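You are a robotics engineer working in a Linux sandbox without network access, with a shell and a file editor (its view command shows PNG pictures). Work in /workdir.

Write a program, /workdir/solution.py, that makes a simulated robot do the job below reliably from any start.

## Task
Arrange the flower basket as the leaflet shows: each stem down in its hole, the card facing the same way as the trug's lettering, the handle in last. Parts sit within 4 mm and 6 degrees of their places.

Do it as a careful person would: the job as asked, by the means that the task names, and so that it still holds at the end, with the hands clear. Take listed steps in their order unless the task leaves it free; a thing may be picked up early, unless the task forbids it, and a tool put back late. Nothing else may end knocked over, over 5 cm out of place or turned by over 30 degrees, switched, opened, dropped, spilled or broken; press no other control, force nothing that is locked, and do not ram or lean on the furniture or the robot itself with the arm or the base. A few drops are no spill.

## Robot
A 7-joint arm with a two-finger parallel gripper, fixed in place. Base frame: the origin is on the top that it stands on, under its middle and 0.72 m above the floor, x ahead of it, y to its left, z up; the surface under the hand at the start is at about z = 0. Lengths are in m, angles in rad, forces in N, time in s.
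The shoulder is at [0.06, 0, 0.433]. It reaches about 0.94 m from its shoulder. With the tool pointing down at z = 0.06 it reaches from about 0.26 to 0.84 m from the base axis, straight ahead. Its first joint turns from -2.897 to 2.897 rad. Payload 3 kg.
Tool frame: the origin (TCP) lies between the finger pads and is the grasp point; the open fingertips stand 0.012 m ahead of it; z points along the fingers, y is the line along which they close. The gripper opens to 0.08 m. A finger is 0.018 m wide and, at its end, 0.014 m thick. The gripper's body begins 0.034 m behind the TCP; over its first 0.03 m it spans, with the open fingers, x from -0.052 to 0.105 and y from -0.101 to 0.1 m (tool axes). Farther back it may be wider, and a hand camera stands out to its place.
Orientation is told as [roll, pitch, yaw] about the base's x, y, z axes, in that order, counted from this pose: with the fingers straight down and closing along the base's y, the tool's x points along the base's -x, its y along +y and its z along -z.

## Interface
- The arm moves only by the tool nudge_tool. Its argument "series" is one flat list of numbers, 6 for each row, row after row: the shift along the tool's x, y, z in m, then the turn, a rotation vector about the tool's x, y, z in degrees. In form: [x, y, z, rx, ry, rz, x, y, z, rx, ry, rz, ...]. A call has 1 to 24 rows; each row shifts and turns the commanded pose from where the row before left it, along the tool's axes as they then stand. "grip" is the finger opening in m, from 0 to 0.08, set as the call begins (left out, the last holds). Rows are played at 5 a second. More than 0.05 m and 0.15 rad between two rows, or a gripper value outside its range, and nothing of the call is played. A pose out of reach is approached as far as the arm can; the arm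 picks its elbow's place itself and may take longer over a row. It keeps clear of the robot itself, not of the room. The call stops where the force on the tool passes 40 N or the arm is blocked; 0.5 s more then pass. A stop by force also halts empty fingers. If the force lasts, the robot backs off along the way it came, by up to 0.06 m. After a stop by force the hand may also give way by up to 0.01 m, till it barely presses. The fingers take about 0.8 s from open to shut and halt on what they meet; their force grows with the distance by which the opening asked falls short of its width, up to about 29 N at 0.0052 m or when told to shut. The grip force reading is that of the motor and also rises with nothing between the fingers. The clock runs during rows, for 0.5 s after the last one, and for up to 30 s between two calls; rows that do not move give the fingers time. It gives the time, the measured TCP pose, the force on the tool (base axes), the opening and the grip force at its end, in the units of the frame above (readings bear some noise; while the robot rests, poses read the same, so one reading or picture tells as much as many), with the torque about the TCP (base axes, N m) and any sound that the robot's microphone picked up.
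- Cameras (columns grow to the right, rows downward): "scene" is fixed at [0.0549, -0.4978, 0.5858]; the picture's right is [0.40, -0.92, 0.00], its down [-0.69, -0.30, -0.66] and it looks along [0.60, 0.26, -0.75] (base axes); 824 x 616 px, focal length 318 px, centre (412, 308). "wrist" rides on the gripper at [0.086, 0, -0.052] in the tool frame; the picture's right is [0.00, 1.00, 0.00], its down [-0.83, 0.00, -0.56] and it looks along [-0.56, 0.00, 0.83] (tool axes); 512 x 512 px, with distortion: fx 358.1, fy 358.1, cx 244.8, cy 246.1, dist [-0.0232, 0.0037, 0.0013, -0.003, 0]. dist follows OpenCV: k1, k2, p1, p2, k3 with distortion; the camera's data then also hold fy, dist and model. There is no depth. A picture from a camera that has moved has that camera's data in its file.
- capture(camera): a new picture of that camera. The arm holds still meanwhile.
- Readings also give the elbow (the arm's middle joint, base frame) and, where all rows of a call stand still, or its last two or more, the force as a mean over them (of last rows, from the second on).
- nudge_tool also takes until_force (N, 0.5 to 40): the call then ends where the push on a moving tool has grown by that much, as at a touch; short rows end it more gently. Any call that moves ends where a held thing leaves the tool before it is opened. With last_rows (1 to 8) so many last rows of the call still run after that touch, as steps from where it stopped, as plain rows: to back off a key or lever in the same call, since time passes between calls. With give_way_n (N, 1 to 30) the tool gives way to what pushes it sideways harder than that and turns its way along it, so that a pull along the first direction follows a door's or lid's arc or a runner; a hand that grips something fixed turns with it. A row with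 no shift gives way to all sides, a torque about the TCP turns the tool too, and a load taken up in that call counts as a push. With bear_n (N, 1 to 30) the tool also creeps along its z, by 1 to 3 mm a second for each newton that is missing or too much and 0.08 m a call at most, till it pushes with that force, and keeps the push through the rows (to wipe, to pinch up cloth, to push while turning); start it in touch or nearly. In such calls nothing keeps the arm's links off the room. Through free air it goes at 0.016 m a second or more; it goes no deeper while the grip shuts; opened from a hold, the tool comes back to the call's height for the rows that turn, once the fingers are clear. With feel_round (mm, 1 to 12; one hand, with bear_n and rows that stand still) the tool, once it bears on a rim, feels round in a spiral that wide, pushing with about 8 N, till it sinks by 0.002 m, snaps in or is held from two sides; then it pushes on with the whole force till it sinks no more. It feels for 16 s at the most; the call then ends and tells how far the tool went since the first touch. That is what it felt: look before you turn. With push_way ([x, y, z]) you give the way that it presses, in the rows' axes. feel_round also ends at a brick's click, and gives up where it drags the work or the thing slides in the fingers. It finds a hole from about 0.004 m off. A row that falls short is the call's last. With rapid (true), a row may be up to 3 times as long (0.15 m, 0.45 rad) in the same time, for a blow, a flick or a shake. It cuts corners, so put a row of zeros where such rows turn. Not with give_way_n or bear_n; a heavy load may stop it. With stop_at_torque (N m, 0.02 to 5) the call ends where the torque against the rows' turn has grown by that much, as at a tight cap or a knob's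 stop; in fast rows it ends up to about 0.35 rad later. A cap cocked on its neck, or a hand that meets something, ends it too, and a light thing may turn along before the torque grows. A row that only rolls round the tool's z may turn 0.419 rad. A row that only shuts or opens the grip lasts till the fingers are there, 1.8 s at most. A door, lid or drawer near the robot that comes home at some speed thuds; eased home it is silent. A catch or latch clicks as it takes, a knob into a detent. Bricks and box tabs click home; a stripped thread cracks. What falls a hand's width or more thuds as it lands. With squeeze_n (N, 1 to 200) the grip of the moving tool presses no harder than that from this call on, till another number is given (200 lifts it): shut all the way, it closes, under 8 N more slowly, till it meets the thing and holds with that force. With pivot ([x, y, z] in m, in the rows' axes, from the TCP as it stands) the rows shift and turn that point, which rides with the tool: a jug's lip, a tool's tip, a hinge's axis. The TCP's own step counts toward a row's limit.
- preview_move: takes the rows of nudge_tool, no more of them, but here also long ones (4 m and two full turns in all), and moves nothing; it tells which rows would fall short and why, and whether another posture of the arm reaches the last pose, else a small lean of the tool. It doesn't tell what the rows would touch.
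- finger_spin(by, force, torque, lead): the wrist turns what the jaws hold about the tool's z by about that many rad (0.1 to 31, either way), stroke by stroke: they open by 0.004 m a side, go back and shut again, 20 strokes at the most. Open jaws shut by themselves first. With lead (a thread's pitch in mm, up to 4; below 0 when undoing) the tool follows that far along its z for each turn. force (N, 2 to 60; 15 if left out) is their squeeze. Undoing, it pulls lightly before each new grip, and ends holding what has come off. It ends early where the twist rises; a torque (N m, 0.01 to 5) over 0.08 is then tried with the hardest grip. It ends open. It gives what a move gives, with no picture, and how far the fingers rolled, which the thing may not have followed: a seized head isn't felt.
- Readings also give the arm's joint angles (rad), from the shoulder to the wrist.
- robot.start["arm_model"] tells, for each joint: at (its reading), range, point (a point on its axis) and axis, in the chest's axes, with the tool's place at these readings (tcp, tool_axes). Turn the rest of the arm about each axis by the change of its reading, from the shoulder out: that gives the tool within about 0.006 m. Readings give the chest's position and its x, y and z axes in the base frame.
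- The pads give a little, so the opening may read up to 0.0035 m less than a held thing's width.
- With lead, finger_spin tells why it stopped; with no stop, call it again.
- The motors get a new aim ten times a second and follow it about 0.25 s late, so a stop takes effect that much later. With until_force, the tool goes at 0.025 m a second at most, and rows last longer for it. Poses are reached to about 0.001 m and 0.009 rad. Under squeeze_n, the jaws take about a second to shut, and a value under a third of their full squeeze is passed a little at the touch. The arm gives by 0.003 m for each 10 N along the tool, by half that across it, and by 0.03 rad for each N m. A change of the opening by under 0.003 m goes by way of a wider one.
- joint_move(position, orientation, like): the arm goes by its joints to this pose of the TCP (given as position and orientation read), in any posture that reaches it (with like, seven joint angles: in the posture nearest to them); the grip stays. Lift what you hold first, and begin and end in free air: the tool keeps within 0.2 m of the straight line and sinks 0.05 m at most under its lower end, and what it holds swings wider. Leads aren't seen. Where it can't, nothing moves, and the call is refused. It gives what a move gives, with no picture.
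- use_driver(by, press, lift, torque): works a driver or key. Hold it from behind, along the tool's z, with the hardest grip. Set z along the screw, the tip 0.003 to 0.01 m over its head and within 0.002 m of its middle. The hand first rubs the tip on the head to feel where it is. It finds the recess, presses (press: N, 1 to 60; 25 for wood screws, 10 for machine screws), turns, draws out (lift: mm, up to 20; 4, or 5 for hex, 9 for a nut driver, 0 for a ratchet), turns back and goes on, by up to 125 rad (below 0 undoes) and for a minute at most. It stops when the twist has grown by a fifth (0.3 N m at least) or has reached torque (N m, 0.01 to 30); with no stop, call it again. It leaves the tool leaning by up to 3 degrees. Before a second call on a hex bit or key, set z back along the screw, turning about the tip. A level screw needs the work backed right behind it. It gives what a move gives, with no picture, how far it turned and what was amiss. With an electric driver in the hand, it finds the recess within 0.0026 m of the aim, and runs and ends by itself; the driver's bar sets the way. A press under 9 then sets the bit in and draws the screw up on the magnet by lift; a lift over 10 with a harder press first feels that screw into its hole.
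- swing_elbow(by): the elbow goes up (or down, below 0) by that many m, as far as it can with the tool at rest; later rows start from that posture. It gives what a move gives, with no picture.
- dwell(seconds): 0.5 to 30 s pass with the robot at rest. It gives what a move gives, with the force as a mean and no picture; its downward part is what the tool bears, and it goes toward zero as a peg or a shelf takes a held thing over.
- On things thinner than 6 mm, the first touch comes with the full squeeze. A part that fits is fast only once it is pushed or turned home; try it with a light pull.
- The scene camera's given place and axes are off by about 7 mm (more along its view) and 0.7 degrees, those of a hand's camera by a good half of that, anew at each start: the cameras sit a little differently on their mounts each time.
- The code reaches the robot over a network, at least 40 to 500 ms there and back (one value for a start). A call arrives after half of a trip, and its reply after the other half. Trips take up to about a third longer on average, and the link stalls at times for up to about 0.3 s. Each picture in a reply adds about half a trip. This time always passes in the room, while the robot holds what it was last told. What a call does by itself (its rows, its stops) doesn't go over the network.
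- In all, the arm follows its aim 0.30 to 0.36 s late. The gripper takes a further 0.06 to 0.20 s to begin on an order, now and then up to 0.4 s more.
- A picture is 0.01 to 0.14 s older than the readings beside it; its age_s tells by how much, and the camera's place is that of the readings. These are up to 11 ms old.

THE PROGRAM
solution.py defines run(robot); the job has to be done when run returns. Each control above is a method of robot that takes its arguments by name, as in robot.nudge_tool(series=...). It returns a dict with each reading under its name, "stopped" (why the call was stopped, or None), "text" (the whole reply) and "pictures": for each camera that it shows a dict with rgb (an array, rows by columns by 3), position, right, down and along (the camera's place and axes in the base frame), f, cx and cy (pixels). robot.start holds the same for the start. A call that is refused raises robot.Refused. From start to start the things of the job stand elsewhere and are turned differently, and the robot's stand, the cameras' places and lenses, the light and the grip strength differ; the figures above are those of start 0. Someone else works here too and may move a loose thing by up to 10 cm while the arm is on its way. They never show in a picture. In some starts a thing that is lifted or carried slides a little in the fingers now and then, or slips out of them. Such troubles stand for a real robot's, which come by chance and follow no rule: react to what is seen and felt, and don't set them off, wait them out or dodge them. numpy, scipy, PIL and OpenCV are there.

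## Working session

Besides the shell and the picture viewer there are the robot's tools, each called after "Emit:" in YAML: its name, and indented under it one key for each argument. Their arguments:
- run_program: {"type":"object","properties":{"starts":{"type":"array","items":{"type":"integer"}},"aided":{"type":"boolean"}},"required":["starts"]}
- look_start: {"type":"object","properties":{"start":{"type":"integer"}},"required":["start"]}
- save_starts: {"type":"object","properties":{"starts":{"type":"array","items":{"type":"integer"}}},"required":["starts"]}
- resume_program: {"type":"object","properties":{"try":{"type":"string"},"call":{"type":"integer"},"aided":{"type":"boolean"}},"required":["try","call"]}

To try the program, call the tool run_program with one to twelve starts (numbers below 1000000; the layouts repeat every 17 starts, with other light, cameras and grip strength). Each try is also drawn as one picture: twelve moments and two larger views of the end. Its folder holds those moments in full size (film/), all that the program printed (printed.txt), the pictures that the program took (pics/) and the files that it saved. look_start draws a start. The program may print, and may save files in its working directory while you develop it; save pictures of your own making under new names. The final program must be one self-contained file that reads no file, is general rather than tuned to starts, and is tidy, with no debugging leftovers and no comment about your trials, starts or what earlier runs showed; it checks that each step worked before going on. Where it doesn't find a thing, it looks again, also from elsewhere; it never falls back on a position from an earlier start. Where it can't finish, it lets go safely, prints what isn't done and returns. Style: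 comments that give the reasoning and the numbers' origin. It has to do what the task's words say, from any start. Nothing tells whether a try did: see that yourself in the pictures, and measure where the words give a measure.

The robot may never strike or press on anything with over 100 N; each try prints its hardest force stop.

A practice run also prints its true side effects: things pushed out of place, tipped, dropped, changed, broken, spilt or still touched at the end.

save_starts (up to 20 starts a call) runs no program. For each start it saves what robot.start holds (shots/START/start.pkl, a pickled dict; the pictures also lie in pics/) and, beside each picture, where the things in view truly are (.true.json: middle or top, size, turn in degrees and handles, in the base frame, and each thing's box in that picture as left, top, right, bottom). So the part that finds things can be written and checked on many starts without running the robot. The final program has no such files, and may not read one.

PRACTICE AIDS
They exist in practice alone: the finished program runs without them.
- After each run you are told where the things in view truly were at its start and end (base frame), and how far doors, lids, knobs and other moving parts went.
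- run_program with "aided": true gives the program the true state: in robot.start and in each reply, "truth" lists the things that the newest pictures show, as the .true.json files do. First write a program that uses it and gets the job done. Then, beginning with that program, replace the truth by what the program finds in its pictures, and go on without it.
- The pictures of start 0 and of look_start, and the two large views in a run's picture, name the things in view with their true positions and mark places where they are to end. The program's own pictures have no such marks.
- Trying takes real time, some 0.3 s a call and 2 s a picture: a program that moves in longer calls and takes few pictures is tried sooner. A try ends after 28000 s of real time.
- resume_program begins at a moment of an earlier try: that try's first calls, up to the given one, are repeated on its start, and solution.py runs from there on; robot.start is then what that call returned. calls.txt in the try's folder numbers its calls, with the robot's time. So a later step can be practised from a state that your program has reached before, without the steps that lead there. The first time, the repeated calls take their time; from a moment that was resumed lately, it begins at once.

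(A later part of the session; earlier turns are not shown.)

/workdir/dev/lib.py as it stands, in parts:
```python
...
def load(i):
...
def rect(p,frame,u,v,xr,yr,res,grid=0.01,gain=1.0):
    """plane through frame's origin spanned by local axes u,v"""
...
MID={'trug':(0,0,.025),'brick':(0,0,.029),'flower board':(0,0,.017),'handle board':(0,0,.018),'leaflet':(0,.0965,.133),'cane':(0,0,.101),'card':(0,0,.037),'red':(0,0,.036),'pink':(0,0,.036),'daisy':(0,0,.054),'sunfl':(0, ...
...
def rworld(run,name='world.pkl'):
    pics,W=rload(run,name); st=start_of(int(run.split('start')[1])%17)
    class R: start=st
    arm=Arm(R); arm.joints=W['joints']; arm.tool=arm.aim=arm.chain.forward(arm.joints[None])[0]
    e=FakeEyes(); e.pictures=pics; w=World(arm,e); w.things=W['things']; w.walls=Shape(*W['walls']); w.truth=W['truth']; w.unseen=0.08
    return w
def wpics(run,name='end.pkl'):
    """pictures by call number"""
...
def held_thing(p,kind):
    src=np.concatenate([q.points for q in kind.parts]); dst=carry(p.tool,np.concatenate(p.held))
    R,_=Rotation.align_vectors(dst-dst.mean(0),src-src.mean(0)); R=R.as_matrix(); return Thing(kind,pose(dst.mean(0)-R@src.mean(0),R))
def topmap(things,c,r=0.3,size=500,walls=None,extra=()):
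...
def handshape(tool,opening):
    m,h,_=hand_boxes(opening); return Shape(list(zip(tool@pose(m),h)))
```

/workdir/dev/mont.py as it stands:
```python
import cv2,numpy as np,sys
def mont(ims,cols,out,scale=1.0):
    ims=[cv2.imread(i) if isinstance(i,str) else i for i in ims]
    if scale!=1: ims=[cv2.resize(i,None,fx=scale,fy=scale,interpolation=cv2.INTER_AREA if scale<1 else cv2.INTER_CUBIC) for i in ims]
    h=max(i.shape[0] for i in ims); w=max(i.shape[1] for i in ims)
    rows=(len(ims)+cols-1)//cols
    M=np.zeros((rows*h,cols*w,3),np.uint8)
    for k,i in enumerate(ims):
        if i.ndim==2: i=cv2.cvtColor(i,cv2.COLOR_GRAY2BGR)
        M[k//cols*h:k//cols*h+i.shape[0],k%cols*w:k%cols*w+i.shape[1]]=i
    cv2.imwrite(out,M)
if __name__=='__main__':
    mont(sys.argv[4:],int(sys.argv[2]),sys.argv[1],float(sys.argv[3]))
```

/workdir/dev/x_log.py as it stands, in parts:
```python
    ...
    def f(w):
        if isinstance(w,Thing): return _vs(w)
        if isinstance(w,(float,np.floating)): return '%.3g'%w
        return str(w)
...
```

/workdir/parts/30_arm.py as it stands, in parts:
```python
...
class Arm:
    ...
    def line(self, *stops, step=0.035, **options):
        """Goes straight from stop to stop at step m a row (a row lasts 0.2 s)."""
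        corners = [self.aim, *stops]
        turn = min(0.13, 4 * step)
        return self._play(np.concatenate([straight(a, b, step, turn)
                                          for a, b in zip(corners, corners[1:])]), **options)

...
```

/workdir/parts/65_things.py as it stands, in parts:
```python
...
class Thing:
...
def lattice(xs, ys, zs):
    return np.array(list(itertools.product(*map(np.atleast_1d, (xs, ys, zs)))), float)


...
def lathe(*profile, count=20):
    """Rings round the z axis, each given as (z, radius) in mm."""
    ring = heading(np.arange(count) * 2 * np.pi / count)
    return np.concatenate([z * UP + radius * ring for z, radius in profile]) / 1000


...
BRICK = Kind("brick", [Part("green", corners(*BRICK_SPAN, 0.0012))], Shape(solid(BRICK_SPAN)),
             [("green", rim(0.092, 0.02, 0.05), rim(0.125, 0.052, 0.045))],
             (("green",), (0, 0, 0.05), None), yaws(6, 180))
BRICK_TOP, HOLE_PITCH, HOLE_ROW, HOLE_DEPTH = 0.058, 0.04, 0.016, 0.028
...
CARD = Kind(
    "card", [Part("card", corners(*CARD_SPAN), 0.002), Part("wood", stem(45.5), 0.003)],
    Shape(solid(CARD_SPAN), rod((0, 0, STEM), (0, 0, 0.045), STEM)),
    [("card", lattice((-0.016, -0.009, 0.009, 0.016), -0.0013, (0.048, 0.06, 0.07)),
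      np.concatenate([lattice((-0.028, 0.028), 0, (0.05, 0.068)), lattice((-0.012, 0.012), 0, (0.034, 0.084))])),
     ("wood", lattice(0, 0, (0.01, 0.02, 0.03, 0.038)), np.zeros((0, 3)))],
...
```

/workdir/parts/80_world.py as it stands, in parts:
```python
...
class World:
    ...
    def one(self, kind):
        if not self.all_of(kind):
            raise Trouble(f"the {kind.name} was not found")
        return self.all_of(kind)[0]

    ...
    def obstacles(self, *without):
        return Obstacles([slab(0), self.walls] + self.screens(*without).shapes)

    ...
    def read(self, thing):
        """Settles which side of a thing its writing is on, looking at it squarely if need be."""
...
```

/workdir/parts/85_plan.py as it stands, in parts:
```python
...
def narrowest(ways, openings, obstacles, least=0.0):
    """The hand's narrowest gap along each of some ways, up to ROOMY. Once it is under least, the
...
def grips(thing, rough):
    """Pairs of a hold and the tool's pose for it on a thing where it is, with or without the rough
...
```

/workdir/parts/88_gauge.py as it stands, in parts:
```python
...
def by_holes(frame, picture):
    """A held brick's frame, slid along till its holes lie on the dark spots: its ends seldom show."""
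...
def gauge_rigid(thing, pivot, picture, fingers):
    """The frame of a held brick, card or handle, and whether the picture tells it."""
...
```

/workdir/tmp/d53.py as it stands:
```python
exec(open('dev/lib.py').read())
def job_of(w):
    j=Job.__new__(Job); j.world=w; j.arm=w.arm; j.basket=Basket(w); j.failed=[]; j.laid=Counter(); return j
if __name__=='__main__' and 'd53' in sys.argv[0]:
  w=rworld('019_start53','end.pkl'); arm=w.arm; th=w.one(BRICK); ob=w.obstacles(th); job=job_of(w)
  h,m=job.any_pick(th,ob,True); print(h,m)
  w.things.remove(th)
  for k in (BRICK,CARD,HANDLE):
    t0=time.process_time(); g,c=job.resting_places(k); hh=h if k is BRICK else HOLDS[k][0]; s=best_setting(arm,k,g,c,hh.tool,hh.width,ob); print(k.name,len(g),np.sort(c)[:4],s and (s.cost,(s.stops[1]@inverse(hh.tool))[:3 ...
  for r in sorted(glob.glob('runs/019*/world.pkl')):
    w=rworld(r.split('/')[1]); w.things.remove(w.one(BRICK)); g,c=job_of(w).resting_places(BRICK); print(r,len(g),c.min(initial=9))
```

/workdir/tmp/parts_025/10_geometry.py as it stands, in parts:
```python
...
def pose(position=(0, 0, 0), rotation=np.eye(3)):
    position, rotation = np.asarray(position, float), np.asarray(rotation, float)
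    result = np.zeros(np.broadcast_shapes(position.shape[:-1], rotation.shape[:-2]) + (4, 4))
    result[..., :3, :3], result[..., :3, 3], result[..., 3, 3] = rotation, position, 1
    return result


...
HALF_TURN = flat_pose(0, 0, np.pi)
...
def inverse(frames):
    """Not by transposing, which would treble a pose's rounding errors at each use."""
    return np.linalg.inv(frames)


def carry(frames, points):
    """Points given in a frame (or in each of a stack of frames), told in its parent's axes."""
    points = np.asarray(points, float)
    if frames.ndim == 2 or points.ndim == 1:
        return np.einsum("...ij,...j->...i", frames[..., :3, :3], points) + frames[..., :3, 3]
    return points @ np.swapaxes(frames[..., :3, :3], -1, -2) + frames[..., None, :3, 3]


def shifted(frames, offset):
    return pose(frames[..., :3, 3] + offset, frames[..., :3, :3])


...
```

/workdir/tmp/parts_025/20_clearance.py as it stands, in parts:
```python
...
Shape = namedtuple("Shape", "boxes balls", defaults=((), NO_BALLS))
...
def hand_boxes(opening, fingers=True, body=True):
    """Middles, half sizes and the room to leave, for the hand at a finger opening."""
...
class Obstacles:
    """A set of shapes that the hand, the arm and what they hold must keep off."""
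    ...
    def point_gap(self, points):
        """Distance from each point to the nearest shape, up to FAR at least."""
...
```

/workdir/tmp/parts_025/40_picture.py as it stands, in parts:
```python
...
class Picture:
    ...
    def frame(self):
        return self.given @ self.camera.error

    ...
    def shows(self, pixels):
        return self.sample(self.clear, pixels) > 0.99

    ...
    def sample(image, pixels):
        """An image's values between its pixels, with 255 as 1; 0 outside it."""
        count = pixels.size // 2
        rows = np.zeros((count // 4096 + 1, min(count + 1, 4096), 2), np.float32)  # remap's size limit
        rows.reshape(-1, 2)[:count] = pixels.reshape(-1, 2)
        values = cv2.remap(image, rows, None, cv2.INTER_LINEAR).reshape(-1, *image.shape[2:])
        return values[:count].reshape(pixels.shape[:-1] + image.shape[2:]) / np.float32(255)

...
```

View /workdir/tmp/a.png

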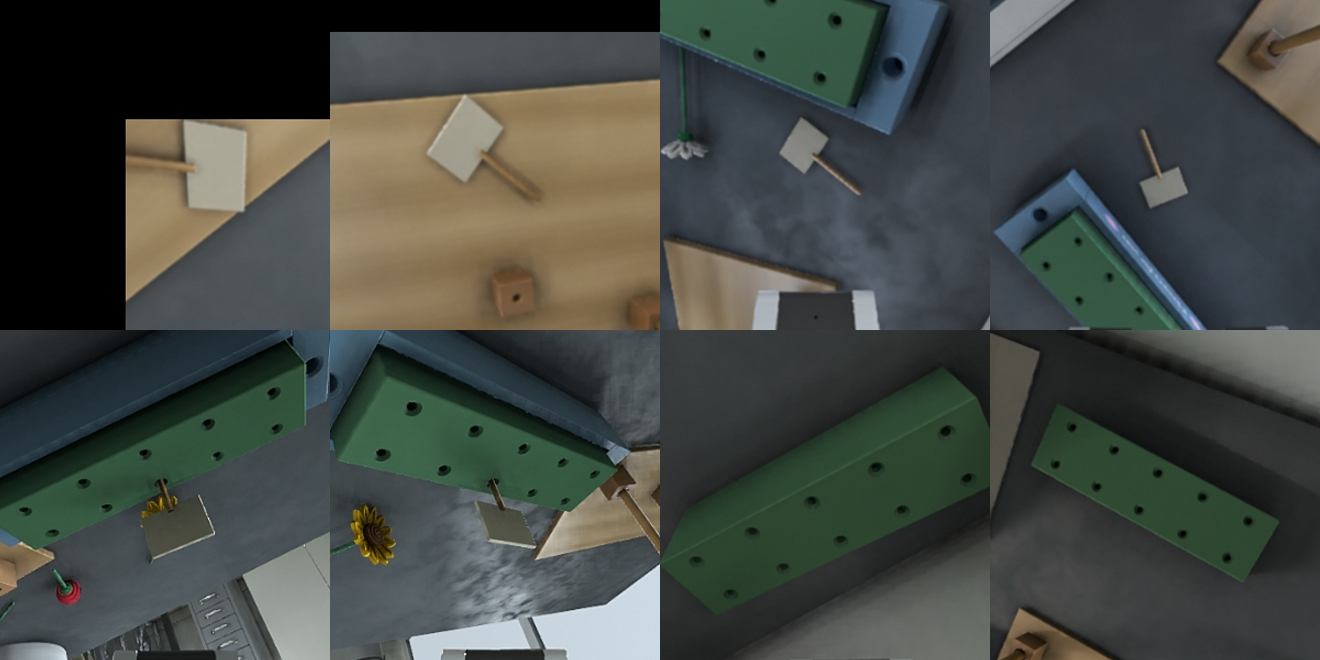

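```bash
cd /workdir; export OMP_NUM_THREADS=1; cat parts/20_clearance.py | sed -n 1,159p; cat parts/75_room.py; cat > tmp/m5.py <<'E'
exec(open('tmp/d53.py').read())
ims=[]
for run,k in (('027_start2',BRICK),('027_start3',CARD)):
    w=rworld(run,'end.pkl'); th=w.one(k); ob=w.obstacles(th)
    print(run,th.frame.round(3),'wall gap',Obstacles([w.walls]).point_gap(th.points).min(),Obstacles([w.walls]).point_gap(th.points).max())
    pairs=grips(th,True); tools=np.array([t for _,t in pairs]); g=narrowest([tools],[h.opening for h,_ in pairs],ob,-1); i=np.argsort(-g)[:6]; print(len(pairs),g[i])
    ims.append(topmap(w.things,th.anchor,0.35,600,w.walls,[handshape(tools[i[0]],pairs[i[0]][0].opening)]))
mont(ims,2,'tmp/a.png')
E
python3 -W ignore tmp/m5.py;  grep -A400 "EXP DROP" runs/027_start3/log.txt | grep "MISHAP\|PLAN\|LAY\|gripped" | head -12 | cut -c1-200
```

```text
# ---------------------------------------------------------------------------------------------
# Clearance. Things are boxes and balls; the hand is boxes along its own axes, the arm balls.
# ---------------------------------------------------------------------------------------------

NO_BALLS = np.zeros((0, 4))
Shape = namedtuple("Shape", "boxes balls", defaults=((), NO_BALLS))


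def box(frame, low, high):
    """The box between two corners given in frame, as its middle's pose and its half sizes."""
    low, high = np.asarray(low, float), np.asarray(high, float)
    return frame @ pose((low + high) / 2), np.abs(high - low) / 2


def rod(start, end, radius):
    """A round bar as a row of balls (x, y, z, radius), a radius apart."""
    count = int(np.ceil(norm(np.subtract(end, start)) / radius)) + 1
    return np.column_stack([np.linspace(start, end, count), np.full(count, radius)])


def bounds(balls):
    """The middle and the radius of one ball round them all."""
    middle = balls[:, :3].mean(0)
    return middle, (norm(balls[:, :3] - middle) + balls[:, 3]).max()


def carry_balls(frame, balls):
    return np.column_stack([carry(frame, balls[:, :3]), balls[:, 3]])


# The hand as (low corner, high corner, room to leave), in the tool's axes. The spans are the
# data sheet's, split into parts as the scene camera shows them. The arm tracks to 1 mm and
# 0.01 rad, so the room grows from 1.5 mm at the fingers to 10 mm at the wrist.
HAND_PARTS = (
    ((-0.023, -0.102, -0.060), (0.023, 0.102, -0.034), 0.004),   # body, finger side
    ((-0.032, -0.104, -0.125), (0.032, 0.104, -0.060), 0.006),   # body, flange side, cable
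    ((-0.053, -0.020, -0.082), (-0.020, 0.020, -0.042), 0.004),  # box on its back
    ((0.074, -0.014, -0.082), (0.110, 0.014, -0.044), 0.004),    # camera
    ((0.020, -0.007, -0.100), (0.080, 0.007, -0.064), 0.004),    # camera's boom
    ((-0.046, -0.097, -0.150), (0.046, 0.046, -0.098), 0.008),   # last link with its buttons
    ((-0.046, -0.046, -0.260), (0.046, 0.046, -0.150), 0.010),   # wrist
)
# A finger as (half width, thickness, from z, to z): it thickens toward its root.
FINGER_PARTS = ((0.009, 0.0145, -0.009, 0.012), (0.010, 0.021, -0.020, -0.009),
                (0.0105, 0.027, -0.036, -0.020))
FINGER_ROOM = 0.0015
ARM_ROOM = 0.015
# The robot's own stand, as the scene camera shows it: foot, plate, the base's back, mast, and
# the base's round column.
STAND = Shape([box(np.eye(4), (-0.140, -0.125, 0.00), (0.125, 0.140, 0.07)),
               box(np.eye(4), (-0.200, -0.140, 0.07), (0.153, 0.218, 0.10)),
               box(np.eye(4), (-0.100, -0.097, 0.10), (0.050, 0.097, 0.20)),
               box(np.eye(4), (-0.190, 0.130, 0.10), (-0.110, 0.210, 1.20))],
              np.linspace((0.06, 0, 0.11, 0.078), (0.06, 0, 0.45, 0.06), 12))


def slab(height):
    """All that is under a height."""
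    return Shape([box(np.eye(4), (-3, -3, -1), (3, 3, height))])


def hand_boxes(opening, fingers=True, body=True):
    """Middles, half sizes and the room to leave, for the hand at a finger opening."""
    parts = list(HAND_PARTS) if body else []
    if fingers:
        parts += [((-half, side * opening / 2, low), (half, side * (opening / 2 + thick), high),
                   FINGER_ROOM) for side in (-1, 1) for half, thick, low, high in FINGER_PARTS]
    low, high, room = (np.array(column, float) for column in zip(*parts))
    return (low + high) / 2, np.abs(high - low) / 2, room


def outside(offsets, halves):
    """Signed distance from boxes, of points told from their middles along their axes."""
    excess = np.abs(offsets) - halves
    return norm(np.maximum(excess, 0)) + np.minimum(excess.max(-1), 0)


def boxes_apart(frames, halves, middles, own_halves):
    """Widest gap over the 15 separating axes between boxes at frames (n) and each of some
    boxes (m) that lie along the axes: n x m, below 0 where they overlap."""
    rotation = frames[:, :3, :3]
    slant = np.abs(rotation)
    offset = frames[:, None, :3, 3] - middles
    gap = (np.abs(offset) - own_halves - (slant @ halves[..., None])[:, None, :, 0]).max(-1)
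    gap = np.maximum(gap, (np.abs(offset @ rotation) - halves[:, None] - own_halves @ slant).max(-1))
    theirs = slant[:, :, [1, 2, 0]] * halves[:, None, [2, 0, 1]] \
        + slant[:, :, [2, 0, 1]] * halves[:, None, [1, 2, 0]]
    for i, j, k in ((0, 1, 2), (1, 2, 0), (2, 0, 1)):
        span = np.abs(offset[..., k, None] * rotation[:, None, j]
                      - offset[..., j, None] * rotation[:, None, k])
        ours = own_halves[:, j, None] * slant[:, None, k] + own_halves[:, k, None] * slant[:, None, j]
        length = np.sqrt(np.maximum(1 - rotation[:, None, i] ** 2, 0))
        edge = (span - ours - theirs[:, None, i]) / np.maximum(length, 1e-3)
        gap = np.maximum(gap, np.where(length > 1e-3, edge, -np.inf).max(-1))
    return gap


class Obstacles:
    """A set of shapes that the hand, the arm and what they hold must keep off."""

    FAR = 0.06  # gaps wider than this are all alike

    def __init__(self, shapes):
        self.shapes = list(shapes)
        boxes = [each for shape in self.shapes for each in shape.boxes]
        self.frames = np.array([frame for frame, _ in boxes]).reshape(-1, 4, 4)
        self.halves = np.array([half for _, half in boxes]).reshape(-1, 3)
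        self.back = inverse(self.frames)
        self.clusters = [(shape.balls, *bounds(shape.balls)) for shape in self.shapes if len(shape.balls)]

    def _from_boxes(self, points):
        """Distance of each point (n) from each box (m): n x m."""
        return outside(carry(self.back, points), self.halves[:, None]).T

    def point_gap(self, points):
        """Distance from each point to the nearest shape, up to FAR at least."""
        flat = points.reshape(-1, 3)
        gap = self._from_boxes(flat).min(1, initial=1.0)
        for balls, middle, size in self.clusters:
            near = np.flatnonzero(norm(flat - middle) - size < np.minimum(gap, 2.5 * self.FAR))
            if len(near):
                apart = cdist(flat[near], balls[:, :3]) - balls[:, 3]
                gap[near] = np.minimum(gap[near], apart.min(1))
        return gap.reshape(points.shape[:-1])

    def hand_gap(self, tools, hand, far=FAR):
        """What is left, beyond the room it needs, between the hand and the shapes at each pose."""
        middles, halves, room = hand
        gap, back = np.full(len(tools), far), inverse(tools)
        # A ball of 0.19 m round the middle of the hand's body holds all of it.
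        core, reach = carry(tools, (0.0, 0.0, -0.11)), 0.19 + far
        which, other = np.nonzero(self._from_boxes(core) < reach)
        apart = boxes_apart(back[which] @ self.frames[other], self.halves[other], middles, halves)
        np.minimum.at(gap, which, (apart - room).min(1))
        for balls, middle, size in self.clusters:
            if norm(core - middle).min(initial=9) > reach + size:
                continue
            rough = outside(carry(back, middle)[:, None] - middles, halves) - size - room
            which, part = np.nonzero(rough < gap[:, None])
            local = carry(back[which], balls[:, :3]) - middles[part, None]
            apart = (outside(local, halves[part, None]) - balls[:, 3]).min(1) - room[part]
            np.minimum.at(gap, which, apart)
        return gap

    def load_gap(self, tools, load):
        """The same for balls that ride with the tool."""
        gap = np.full(len(tools), self.FAR)
        for balls in np.array_split(load, len(load) // 40 + 1) if len(load) else []:
            middle, size = bounds(balls)
            near = self.point_gap(carry(tools, middle)) < size + gap
            apart = self.point_gap(carry(tools[near], balls[:, :3])) - balls[:, 3]
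            gap[near] = np.minimum(gap[near], apart.min(1))
        return gap

    def hides(self, eyes, points):
        """Whether the shapes hide each of some points from each eye: eyes x points."""
        ways, runs = unit(eyes[:, None] - points), np.geomspace(0.002, 0.22, 18)[:, None]
        return self.point_gap(points[:, None] + runs * ways[:, :, None]).min(-1) < 0


# ---------------------------------------------------------------------------------------------
# The room: the walls, and the table next door.
# ---------------------------------------------------------------------------------------------

SKEW = 0.07  # rad by which the leaflet may stand askew of the walls


def beyond(frame, half, height):
    """All that lies past a line along frame's x, on its +y side. The line's direction is unsure,
    so it bends inward from half a length either side of the origin."""
    return [box(frame @ flat_pose(side * half, 0, -side * SKEW), (-3, 0, -1), (3, 1, height))
            for side in (-1, 1)]


def table_side(pictures, frame, first):
    """Walks outward along frame's y, from first on, till the table's grey ends or no picture shows
    more of it. Returns how far that is, and whether something coloured lies beyond."""
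    offsets = np.arange(first - 0.02, first + 0.9, 0.01)
    places = carry(frame, lattice(np.linspace(-0.3, 0.3, 31), offsets, 0)).reshape(31, -1, 3)
    steps, tints, count = (np.zeros((31, len(offsets) - 4)) for _ in range(3))
    for picture in pictures:
        pixels = picture.pixels(places)
        shades, seen = np.log(picture.sample(picture.balanced(), pixels) + 1e-3), picture.shows(pixels)
        both = seen[:, 4:] & seen[:, :-4]
        steps += both * (shades[:, 4:] - shades[:, :-4]).max(-1)
        tints += both * np.ptp(shades[:, 4:], axis=-1)
        count += both
    # Over 40 mm the table's own shade changes by under 10 %; wall and wood are brighter by 25 %.
    edge, shown = steps > 0.2 * count + 1e-9, (count > 0).sum(0)
    ends = (edge.sum(0) > 0.6 * shown) | (shown < 8)
    end = ends.argmax() if ends.any() else len(ends) - 1
    coloured = (tints > 0.3 * count + 1e-9)[:, end:end + 5].sum() > 0.4 * shown[end:end + 5].sum()
    return offsets[end + 2], coloured


def room(leaflet, inside, pictures):
    """The leaflet stands against the back wall. Past each side of the table there is either
    another wall or, if it is coloured, a table with things up to 60 mm high on it."""
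    boxes = beyond(leaflet @ pose((0, LEAFLET_DEPTH, 0)), 0.1, 2)
    for side in (-1, 1):
        frame = leaflet @ flat_pose(0, -0.15, side * np.pi / 2)
        first = carry(inverse(frame), inside)[:, 1].max()
        offset, coloured = table_side(pictures, frame, first + 0.01)
        boxes += beyond(frame @ pose((0, offset, 0)), 0.1, 0.06 if coloured else 2)
    return Shape(boxes)
027_start2 [[ 0.098 -0.995 -0.     0.583]
 [ 0.995  0.098 -0.    -0.108]
 [ 0.    -0.     1.     0.   ]
 [ 0.     0.     0.     1.   ]] wall gap 0.04113698115305586 0.10051062079777451
752 [-0.0217 -0.0217 -0.0217 -0.0217 -0.0217 -0.0217]
027_start3 [[-0.253  0.071 -0.965  0.342]
 [-0.967 -0.054  0.25   0.275]
 [-0.035  0.996  0.082 -0.002]
 [ 0.     0.     0.     1.   ]] wall gap 0.3169486804625248 0.3934155250165571
112 [ 0.005   0.0041  0.0021  0.0012  0.0003 -0.0003]
[92|224|15] MISHAP the card slipped out
[109|262|19] PLAN card in hole 3 of the front row inf None None
[109|262|19] PLAN card in hole 3 of the front row inf None None
[109|262|19] PLAN card in its hole, facing any way inf None None
[109|262|19] PLAN card in its hole, facing any way inf None None
[109|262|19] PLAN card in its block inf None None
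[109|262|19] PLAN card in its block inf None None
[109|262|20] LAY ANEW <daisy [0.174 0.291 0.016] z[ 0.27 -0.96  0.11] err[-1.4 -0.8 -1.4] dtilt-2> -103/w40/z102/o51R 1.39
[116|282|20] gripped 0.0174 0.04
[128|312|23] PLAN card in hole 3 of the front row inf None None
[128|312|23] PLAN card in hole 3 of the front row inf None None
[128|312|23] PLAN card in its hole, facing any way inf None None
```

View /workdir/tmp/a.png

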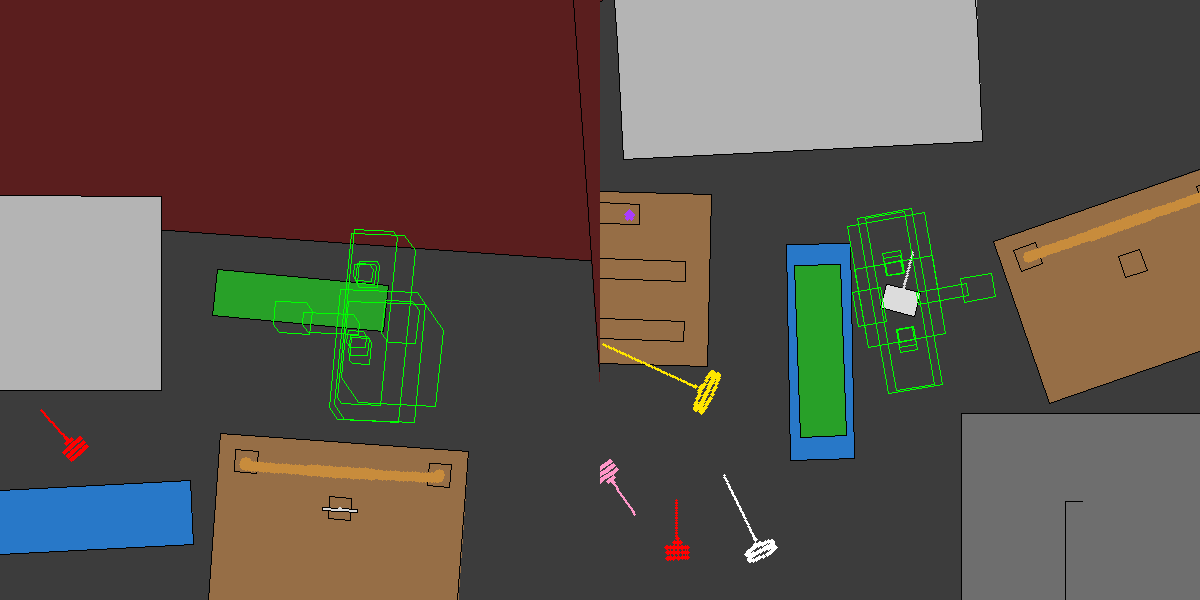

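```bash
cd /workdir; cat tmp/g1.py; cat tmp/k5.py; grep "holes\|gauge <brick\|felt <brick\|above <brick" runs/027_start1/log.txt | cut -c1-230
```

```text
exec(open('dev/lib.py').read())
K=KINDS[sys.argv[1]]; fn='tmp/g_%s.pkl'%K.name
if os.path.exists(fn) and len(sys.argv)<3: D=pickle.load(open(fn,'rb'))
else:
    D=[]
    for d in sorted(glob.glob('runs/'+sys.argv[2])):
        calls=[int(l[1:].split('|')[0]) for l in open(d+'/log.txt') if 'gauge <'+K.name in l]
        if not calls: continue
        P,W=wpics(d[5:])
        for c in calls[:2]:
            t=[t for t in P[c].truth if {'handle':'cane'}.get(K.name,K.name) in t['name']][:1]
            D.append((d[5:],c,P[c],held_thing(P[c],K).frame,t))
    pickle.dump(D,open(fn,'wb'))
N=[]
def note(*w): N.append(np.round(w[1:],2))
ims=[]; t0=time.process_time()
for r,c,p,f,t in D:
    grasp=inverse(f)@p.tool; pivot=pose((0,-0.0013,0.066) if K is CARD else grasp[:3,3],grasp[:3,:3])
    middles, halves, _ = hand_boxes(p.width, body=False)
    fingers = Obstacles([Shape(list(zip(p.tool @ pose(middles), halves)))]); out=[]; ax=int(K is CARD)
    for k,(dx,dz,a) in enumerate([(0,0,0),(-.004,-.001,0),(0,0,0.08),(0,0.006,-0.08),(0,-0.005,0),(0,0,.2),(0.002,0.003,-.25),(0.005,-0.008,.5)]):
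        f0=f@pivot@pose((dx,0,dz),spin((0,a,0)))@inverse(pivot)
        g,sure=gauge_rigid(Thing(K,f0),pivot,p,fingers)
        e=1000*(carry(g,MID[{'handle':'cane'}.get(K.name,K.name)])-t[0]['centre'])@f[:3,:3]
        out.append('%4.1f,%4.1f,%4.1f%s'%(e[ax],e[2],np.degrees(turn_of((inverse(f@pivot)@g@pivot)[:3,:3])[1]),' ?'[not sure]))
        if k==0: first=N[-1-(K is BRICK):]; ims.append(zoom(p,Thing(K,g),300))
    print(r[9:],'|'.join(out),*first)
print(time.process_time()-t0)
mont(ims,4,'tmp/v1.png')
exec(open('tmp/d53.py').read())
P,W=wpics('027_start13'); w=rworld('027_start13','end.pkl'); arm=w.arm; job=job_of(w)
card=Thing(CARD,w.home(CARD)); w.things.append(card)
def note(*a):
    if a[0]!='rows': print(*a)
cost,hold,pick=job.transfer(card,STEPS[1]); print(cost,pick.cost,pick.joints,pick.stops[1][:3,2])
w.things.remove(card); ob=w.obstacles()
mv=best_setting(arm,CARD,*job.basket.goals(STEPS[1]),hold.tool,hold.width,ob); print(mv.cost,mv.joints,mv.stops[1][:3,2],arm.follows(mv.joints,mv.stops,ob))
a=arm.holding(0.04,Thing(CARD,np.eye(4)).balls(hold.tool))
for m in pick,mv:
  for way in a.exits(m.joints,m.stops[0],ob): print(way.length,way.joints,a.shuns(way.joints),a.follows(way.joints,way.stops[::-1],ob),a.follows(way.joints,way.stops[::-1]+m.stops[1:],ob))
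[54|116|6] holes 6 -5.06 1.4
[54|116|6] gauge <brick [0.336 0.026 0.11 ] z[0. 0. 1.] err[-0.7 -0.1 -0.7] dtilt0 dyaw-179.8> <brick [0.337 0.025 0.11 ] z[0. 0. 1.] err[ 0.2 -1.2 -0.6] dtilt0 dyaw-179.7> [-1.4 -0.  -0.1] [ 0.1 -0.  -0.1] 0.0537
[61|126|6] above <brick [0.363 0.002 0.084] z[0. 0. 1.] err[ 0.6 -0.7  0.4] dtilt0 dyaw180.0>
[63|132|6] felt <brick [0.363 0.002 0.059] z[ 0. -0.  1.] err[ 2.7 -3.6 -0.5] dtilt-11 dyaw179.9> [-0.2  0.2] depth 19.5 of 0.038 [ 0.6 -0.9  1.1] False True
[77|160|10] holes 8 -5.72 4.6
[77|160|10] gauge <brick [0.338 0.03  0.11 ] z[-0. -0.  1.] err[ 3.1 -4.  -0.4] dtilt-11 dyaw-179.7> <brick [0.337 0.03  0.11 ] z[ 0.13 -0.15  0.98] err[ 2.5 -3.7 -0.4] dtilt0 dyaw-179.8> [-4.3 -0.2  0.5] [ 0.5 11.4  0.1] 0.0538
[87|185|12] above <brick [0.363 0.002 0.085] z[-0. -0.  1.] err[-2.2  4.2  0.7] dtilt0 dyaw-179.9>
[88|188|12] felt <brick [0.362 0.002 0.078] z[-0.01  0.    1.  ] err[-3.1  4.   0.3] dtilt-1 dyaw-179.9> [ 0.3 -0.9] depth 0.706 of 0.038 [ 0.7  0.1 -0.3] False True
[94|196|12] above <brick [0.362 0.005 0.083] z[-0.  0.  1.] err[-3.1  4.1  0.1] dtilt-1 dyaw-180.0>
[96|201|12] felt <brick [0.361 0.004 0.06 ] z[-0. -0.  1.] err[-5.6  6.9 -0.6] dtilt-11 dyaw-180.0> [-1.6 -0.2] depth 18.6 of 0.038 [0.2 2.1 0.3] False True
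[113|238|17] holes 8 -0.341 2.4
[113|238|17] gauge <brick [ 0.444 -0.08   0.151] z[0. 0. 1.] err[-5.   6.4 -0.5] dtilt-11 dyaw179.3> <brick [ 0.447 -0.084  0.15 ] z[-0.11  0.16  0.98] err[-2.3  2.3 -1.1] dtilt0 dyaw179.6> [0.2 0.1 1. ] [-0.9 11.1  0.1] 0.0538
[132|287|22] holes 6 -2.68 1.4
[132|287|22] gauge <brick [ 0.416 -0.047  0.199] z[0. 0. 1.] err[-0.5  0.5  0.4] dtilt0 dyaw-179.9> <brick [ 0.417 -0.049  0.2  ] z[0.01 0.   1.  ] err[ 0.  -0.7  0.6] dtilt1 dyaw-179.9> [ 1.4  0.2 -0.2] [-0.4 -0.3 -0. ] 0.0535
[142|318|25] above <brick [0.362 0.003 0.085] z[-0.01  0.    1.  ] err[ 0.1  1.1 -0.2] dtilt0 dyaw-179.7>
[144|326|25] felt <brick [0.362 0.003 0.043] z[-0.01  0.    1.  ] err[-0.2  0.7  0.7] dtilt0 dyaw-179.7> [0.3 0.7] depth 36.3 of 0.038 [-0.4 -0.4 -0.1] False False
```

```bash
cd /workdir; export OMP_NUM_THREADS=1; cat > tmp/m6.py <<'E'
exec(open('dev/lib.py').read())
fn='tmp/gb.pkl'
if os.path.exists(fn): D=pickle.load(open(fn,'rb'))
else:
    D=[]
    for d in sorted(glob.glob('runs/02[457]*')):
        calls=[int(l[1:].split('|')[0]) for l in open(d+'/log.txt') if 'gauge <brick' in l]
        if not calls: continue
        P,W=wpics(d[5:])
        for c in calls[:4]:
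            p=P[c]; t=[t for t in p.truth if 'brick' in t['name']][:1]; f=held_thing(p,BRICK).frame
            if not t: continue
            grasp=inverse(f)@p.tool; m,h,_=hand_boxes(p.width,body=False); fingers=Obstacles([Shape(list(zip(p.tool@pose(m),h)))])
            bh=by_holes; by_holes=lambda f,p:f; g,_=gauge_rigid(Thing(BRICK,f),grasp,p,fingers); by_holes=bh
            D.append((d[5:],c,p,g,t[0]))
    pickle.dump(D,open(fn,'wb'))
if 'm6' in sys.argv[0]:
  ims=[]
  for r,c,p,g,t in D:
    e=(carry(g,MID['brick'])-t['centre'])@g[:3,0]; f=shifted(g,-e*g[:3,0])
    if (p.eye-f[:3,3])@f[:3,0]<0: f=f@HALF_TURN
    im=rect(p,f@pose((0,0,BRICK_TOP)),(1,0,0),(0,1,0),(-0.06,0.11),(-0.028,0.028),0.00033,grid=0,gain=1.8)
    for x in (-.04,0,.04,.08): cv2.line(im,(int((x+.06)/.00033),0),(int((x+.06)/.00033),170),(0,255,255),1)
    cv2.putText(im,'%s %d e%.1f %s'%(r[3:],c,1000*e,np.round(1000*carry(inverse(f),p.eye))),(5,90),0,0.5,(255,255,255)); ims.append(im)
  mont(ims,3,'tmp/a.png')
E
python3 -W ignore tmp/m6.py
```

```text
(no output)
```

View /workdir/tmp/a.png

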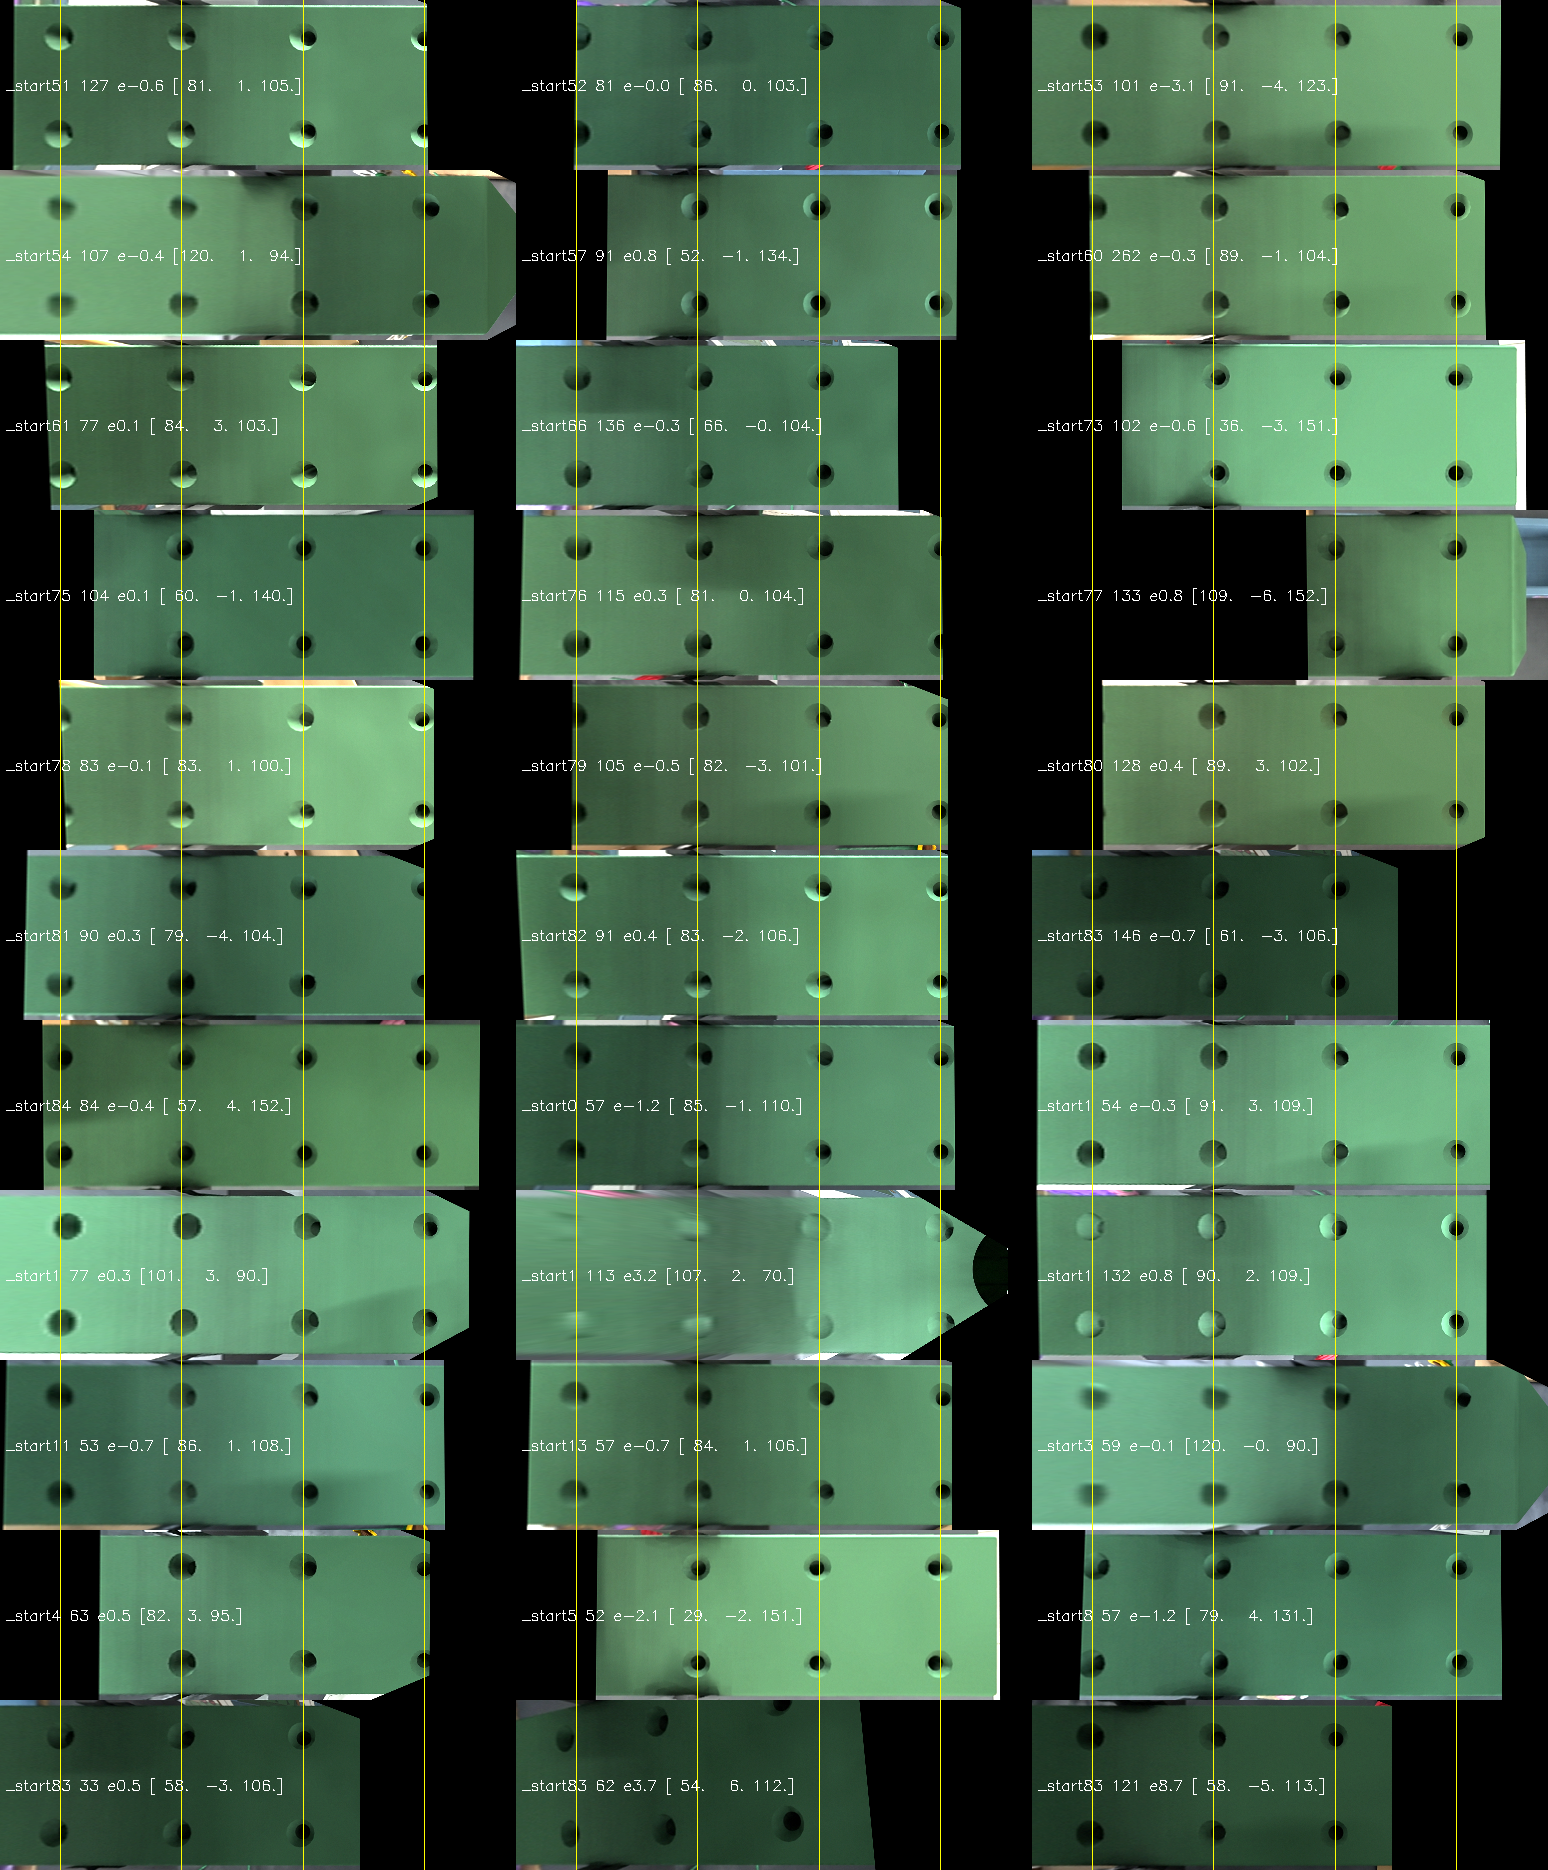

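```bash
cd /workdir; export OMP_NUM_THREADS=1; grep "holes\|gauge\|felt <brick\|above <brick\|MISHAP\|gripped\|PLAN" runs/027_start83/log.txt | head -32| cut -c1-250; cat > tmp/m7.py <<'E'
exec(open('tmp/m6.py').read())
def by_rings(frame, picture, clip=0.15, radii=(3.9,5.1,6.3)):
    slides = np.arange(-0.016, 0.016, 0.0002)[:, None] * frame[:3, 0]
    holes = lattice(HOLE_PITCH * np.arange(-2, 3), (-HOLE_ROW, HOLE_ROW), BRICK_TOP)
    rings = np.array([(holes[:, None] + lathe((0, radius))).reshape(-1,3) for radius in radii])
    pixels = picture.pixels(carry(frame, rings.reshape(-1,3)).reshape(3,-1,1,3) + slides)
    shades = np.log(picture.sample(picture.rgb, pixels.reshape(-1,len(slides),2))[..., 1] + 0.02).reshape(3,-1,len(slides))
    inner, outer = np.minimum(np.abs(np.diff(shades, axis=0)), clip)[:, picture.shows(pixels).all((0, 2))]
    fit = ndimage.gaussian_filter1d((inner - outer).mean(0), 2)
    return shifted(frame, slides[fit.argmax()]), fit.max(), np.sort(fit)[-30]
E=[]
for r,c,p,g,t in D:
    e=lambda f:1000*(carry(f,MID['brick'])-t['centre'])@g[:3,0]*np.sign((p.eye-g[:3,3])@g[:3,0])
    f,a,b=by_rings(g,p); E.append([e(g),e(by_holes(g,p)),e(f),e(by_rings(g,p,0.08)[0]),e(by_rings(g,p,0.3)[0])]); print(r,c,np.round(E[-1],1),'%.3f %.3f'%(a,b))
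E=np.array(E); print(np.median(E,0),np.median(np.abs(E),0))
E
python3 -W ignore tmp/m7.py
```

```text
[7|16|3] gripped 0.013 0.014
[11|23|3] gauge <handle [ 0.484 -0.001  0.197] z[0. 0. 1.] err[ 0.8  0.  -0.3] dtilt0 dyaw0.3> <handle [ 0.484 -0.001  0.197] z[0. 0. 1.] err[ 0.8  0.  -0.3] dtilt0 dyaw0.3> [-0. -0.  0.] [ 0. -0.  0.] 0.013
[22|44|7] PLAN brick in the trug 1.12 <brick [0.271 0.028 0.037] z[-0. -0.  1.] err[ 1.  -0.4 -0. ] dtilt0 dyaw-0.1> 0/w54/z54/o80
[29|62|7] gripped 0.0537 0.054
[33|74|9] gauge rigid 0.855 0.855
[33|74|9] holes 6 -6.73 9.71e-14
[33|74|9] gauge <brick [0.308 0.361 0.223] z[0. 0. 1.] err[-0.8  0.6  0.1] dtilt0 dyaw179.7> <brick [0.31  0.361 0.223] z[-0.04  0.    1.  ] err[ 1.1  0.6 -0.2] dtilt2 dyaw-179.8> [-0.  -0.8  0.3] [ 2.  -0.  -0.6] 0.0537
[40|85|9] above <brick [0.309 0.36  0.084] z[0. 0. 1.] err[ 1.8 -0.5  2.6] dtilt-3 dyaw-179.1>
[41|88|9] felt <brick [0.308 0.361 0.079] z[0.01 0.01 1.  ] err[2.1 0.7 1.1] dtilt-1 dyaw-179.2> [-0.2 -0.6] depth -0.1 of 0.038 [0.1 0.5 1.8] False True
[47|96|9] above <brick [0.309 0.358 0.082] z[0. 0. 1.] err[ 1.8 -0.1  0.7] dtilt-2 dyaw-179.6>
[49|102|9] felt <brick [0.309 0.357 0.058] z[-0.01  0.    1.  ] err[ 1.4  4.2 -3.3] dtilt-12 dyaw-179.7> [3.1 1.1] depth 21.3 of 0.038 [0.  0.9 1.5] False True
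[62|125|13] gauge rigid 0.246 0.445
[62|125|13] holes 8 -3.66 7.2
[62|125|13] gauge <brick [0.309 0.359 0.224] z[ 0.01 -0.    1.  ] err[ 0.8  3.3 -1.9] dtilt-8 dyaw-179.9> <brick [0.306 0.364 0.221] z[0.04 0.1  0.99] err[-1.5  8.  -5.5] dtilt-3 dyaw178.3> [-7.1  0.6  6.3] [-1.7  5.8  2.1] 0.0537
[70|141|14] above <brick [0.308 0.36  0.084] z[0.   0.01 1.  ] err[ 0.  -6.9 -1.4] dtilt0 dyaw178.4>
[71|144|14] felt <brick [0.308 0.36  0.076] z[ 0. -0.  1.] err[ 1.  -7.6 -2.6] dtilt0 dyaw178.4> [0.3 0.6] depth 2.56 of 0.038 [-0.1  0.5  0.4] False True
[77|153|14] above <brick [0.309 0.359 0.083] z[-0. -0.  1.] err[ 0.7 -7.9 -2.3] dtilt-1 dyaw178.3>
[78|155|14] felt <brick [0.308 0.359 0.077] z[-0. -0.  1.] err[ 0.4 -7.2 -2. ] dtilt0 dyaw178.3> [-1.4 -0. ] depth 1.98 of 0.038 [-0.3  0.3 -0.1] False True
[84|163|14] above <brick [0.308 0.363 0.081] z[0. 0. 1.] err[ 0.1 -7.2 -2.1] dtilt0 dyaw178.2>
[85|166|14] felt <brick [0.308 0.363 0.077] z[ 0. -0.  1.] err[ 0.1 -7.6 -1.4] dtilt0 dyaw178.2> [3.2 0.4] depth 2.44 of 0.038 [-0.1 -0.7  0.9] False True
[91|174|14] above <brick [0.31  0.361 0.082] z[0. 0. 1.] err[ 0.7 -7.8 -2. ] dtilt0 dyaw178.3>
[92|177|14] felt <brick [0.309 0.362 0.077] z[0. 0. 1.] err[ 0.4 -7.3 -1.8] dtilt0 dyaw178.3> [ 1.3 -0.9] depth 1.85 of 0.038 [0.7 0.4 0.5] False True
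[98|185|14] above <brick [0.309 0.356 0.082] z[0. 0. 1.] err[ 0.9 -7.4 -2.1] dtilt0 dyaw178.3>
[99|188|14] felt <brick [0.309 0.356 0.077] z[0. 0. 1.] err[ 1.  -7.  -2.1] dtilt0 dyaw178.3> [-4.3 -0.4] depth 2.05 of 0.038 [ 0.5 -0.9  0.2] False True
[105|196|14] above <brick [0.308 0.366 0.082] z[0. 0. 1.] err[ 0.3 -7.9 -1.9] dtilt0 dyaw178.3>
[106|199|14] felt <brick [0.309 0.366 0.077] z[0. 0. 1.] err[ 0.6 -7.9 -2.2] dtilt0 dyaw178.3> [ 5.9 -0.1] depth 2.22 of 0.038 [ 0.1 -0.8  0.1] False True
[121|223|18] gauge rigid 0.937 0.937
[121|223|18] holes 6 -7.46 7.6
[121|223|18] gauge <brick [0.307 0.476 0.153] z[-0. -0.  1.] err[ 0.  -5.2  4. ] dtilt-6 dyaw178.9> <brick [0.307 0.48  0.149] z[-0.01  0.1   0.99] err[-0.2 -0.5 -0.2] dtilt-0 dyaw-179.6> [7.6 0.2 1. ] [-0.6 -6.1 -1.5] 0.0536
[129|238|19] above <brick [0.308 0.36  0.084] z[0.   0.01 1.  ] err[ 0.3 -0.5 -0.3] dtilt0 dyaw179.9>
[131|245|19] felt <brick [0.308 0.36  0.041] z[0.   0.01 1.  ] err[-0.1  0.   0.1] dtilt0 dyaw179.9> [ 0.4 -0.7] depth 37.9 of 0.038 [ 0.  -0.1  0.1] False False
[138|258|20] PLAN card in hole 3 of the front row 0.54 <card [0.386 0.042 0.045] z[-0.01 -0.    1.  ] err[ 0.5 -0.6 -0. ] dtilt-2 dyaw-0.3> 9/w40/z66/o58
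024_start51 127 [ 0.6  0.2 -0.2 -0.2 -0.2] 0.112 0.011
024_start52 81 [0.  0.2 0.2 0.2 0.2] 0.087 0.008
024_start53 101 [3.1 0.5 0.9 0.9 0.7] 0.106 0.013
024_start54 107 [ 0.4 -0.2  0.4  0.4  0.4] 0.090 0.011
024_start57 91 [-0.8  0.  -1.  -1.  -1. ] 0.109 0.011
024_start60 262 [0.3 0.3 0.3 0.3 0.3] 0.109 0.011
024_start61 77 [-0.1 -0.3 -0.1 -0.1 -0.1] 0.092 0.011
024_start66 136 [0.3 0.7 0.3 0.5 0.3] 0.093 0.010
025_start73 102 [0.6 0.8 0.8 0.6 0.8] 0.115 0.011
025_start75 104 [-0.1 -0.1 -0.5 -0.5 -0.5] 0.093 0.007
025_start76 115 [-0.3 -0.1  0.3  0.3  0.1] 0.102 0.012
025_start77 133 [-0.8  0.2 -1.  -1.2 -1. ] 0.097 0.009
025_start78 83 [ 0.1 -1.1 -0.7 -0.7 -0.9] 0.095 0.012
025_start79 105 [ 0.5 -0.3 -0.7 -0.7 -0.7] 0.100 0.012
025_start80 128 [-0.4 -0.6 -0.6 -0.6 -0.6] 0.101 0.010
025_start81 90 [-0.3 -0.1  0.1  0.1  0.1] 0.098 0.013
025_start82 91 [-0.4 -0.4 -0.2 -0.2 -0.4] 0.100 0.015
025_start83 146 [ 0.7  0.5 -0.1 -0.1 -0.1] 0.082 0.013
025_start84 84 [0.4 0.2 0.2 0.2 0. ] 0.094 0.011
027_start0 57 [ 1.2 -0.2 -0.2 -0.2 -0.2] 0.064 0.014
027_start1 54 [ 0.3 -1.1 -0.3 -0.3 -0.3] 0.117 0.012
027_start1 77 [-0.3 -4.5  0.9  0.9  0.9] 0.081 0.020
027_start1 113 [-3.2 -3.2 -0.2  0.2 -0.2] 0.023 0.011
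027_start1 132 [-0.8  0.6 -0.6 -0.6 -0.6] 0.105 0.015
027_start11 53 [ 0.7 -0.5  0.5  0.5  0.3] 0.103 0.013
027_start13 57 [ 0.7 -0.1  0.3  0.5  0.1] 0.082 0.012
027_start3 59 [ 0.1 -0.7  0.1  0.1  0.1] 0.081 0.015
027_start4 63 [-0.5 -0.3 -0.1 -0.1 -0.1] 0.116 0.013
027_start5 52 [ 2.1 -0.7 -0.7 -0.7 -0.7] 0.107 0.014
027_start8 57 [1.2 1.4 0.6 0.6 0.6] 0.101 0.012
027_start83 33 [-0.5 -0.5 -0.3 -1.1 -0.5] 0.060 0.014
027_start83 62 [ -3.7 -10.1  -3.1  -3.1  -3.3] 0.027 0.009
027_start83 121 [-8.7 -0.5 -0.7 -0.7 -0.7] 0.103 0.013
[ 0.0708 -0.2253 -0.1358 -0.079  -0.1358] [0.4762 0.4527 0.3486 0.4645 0.3619]
```

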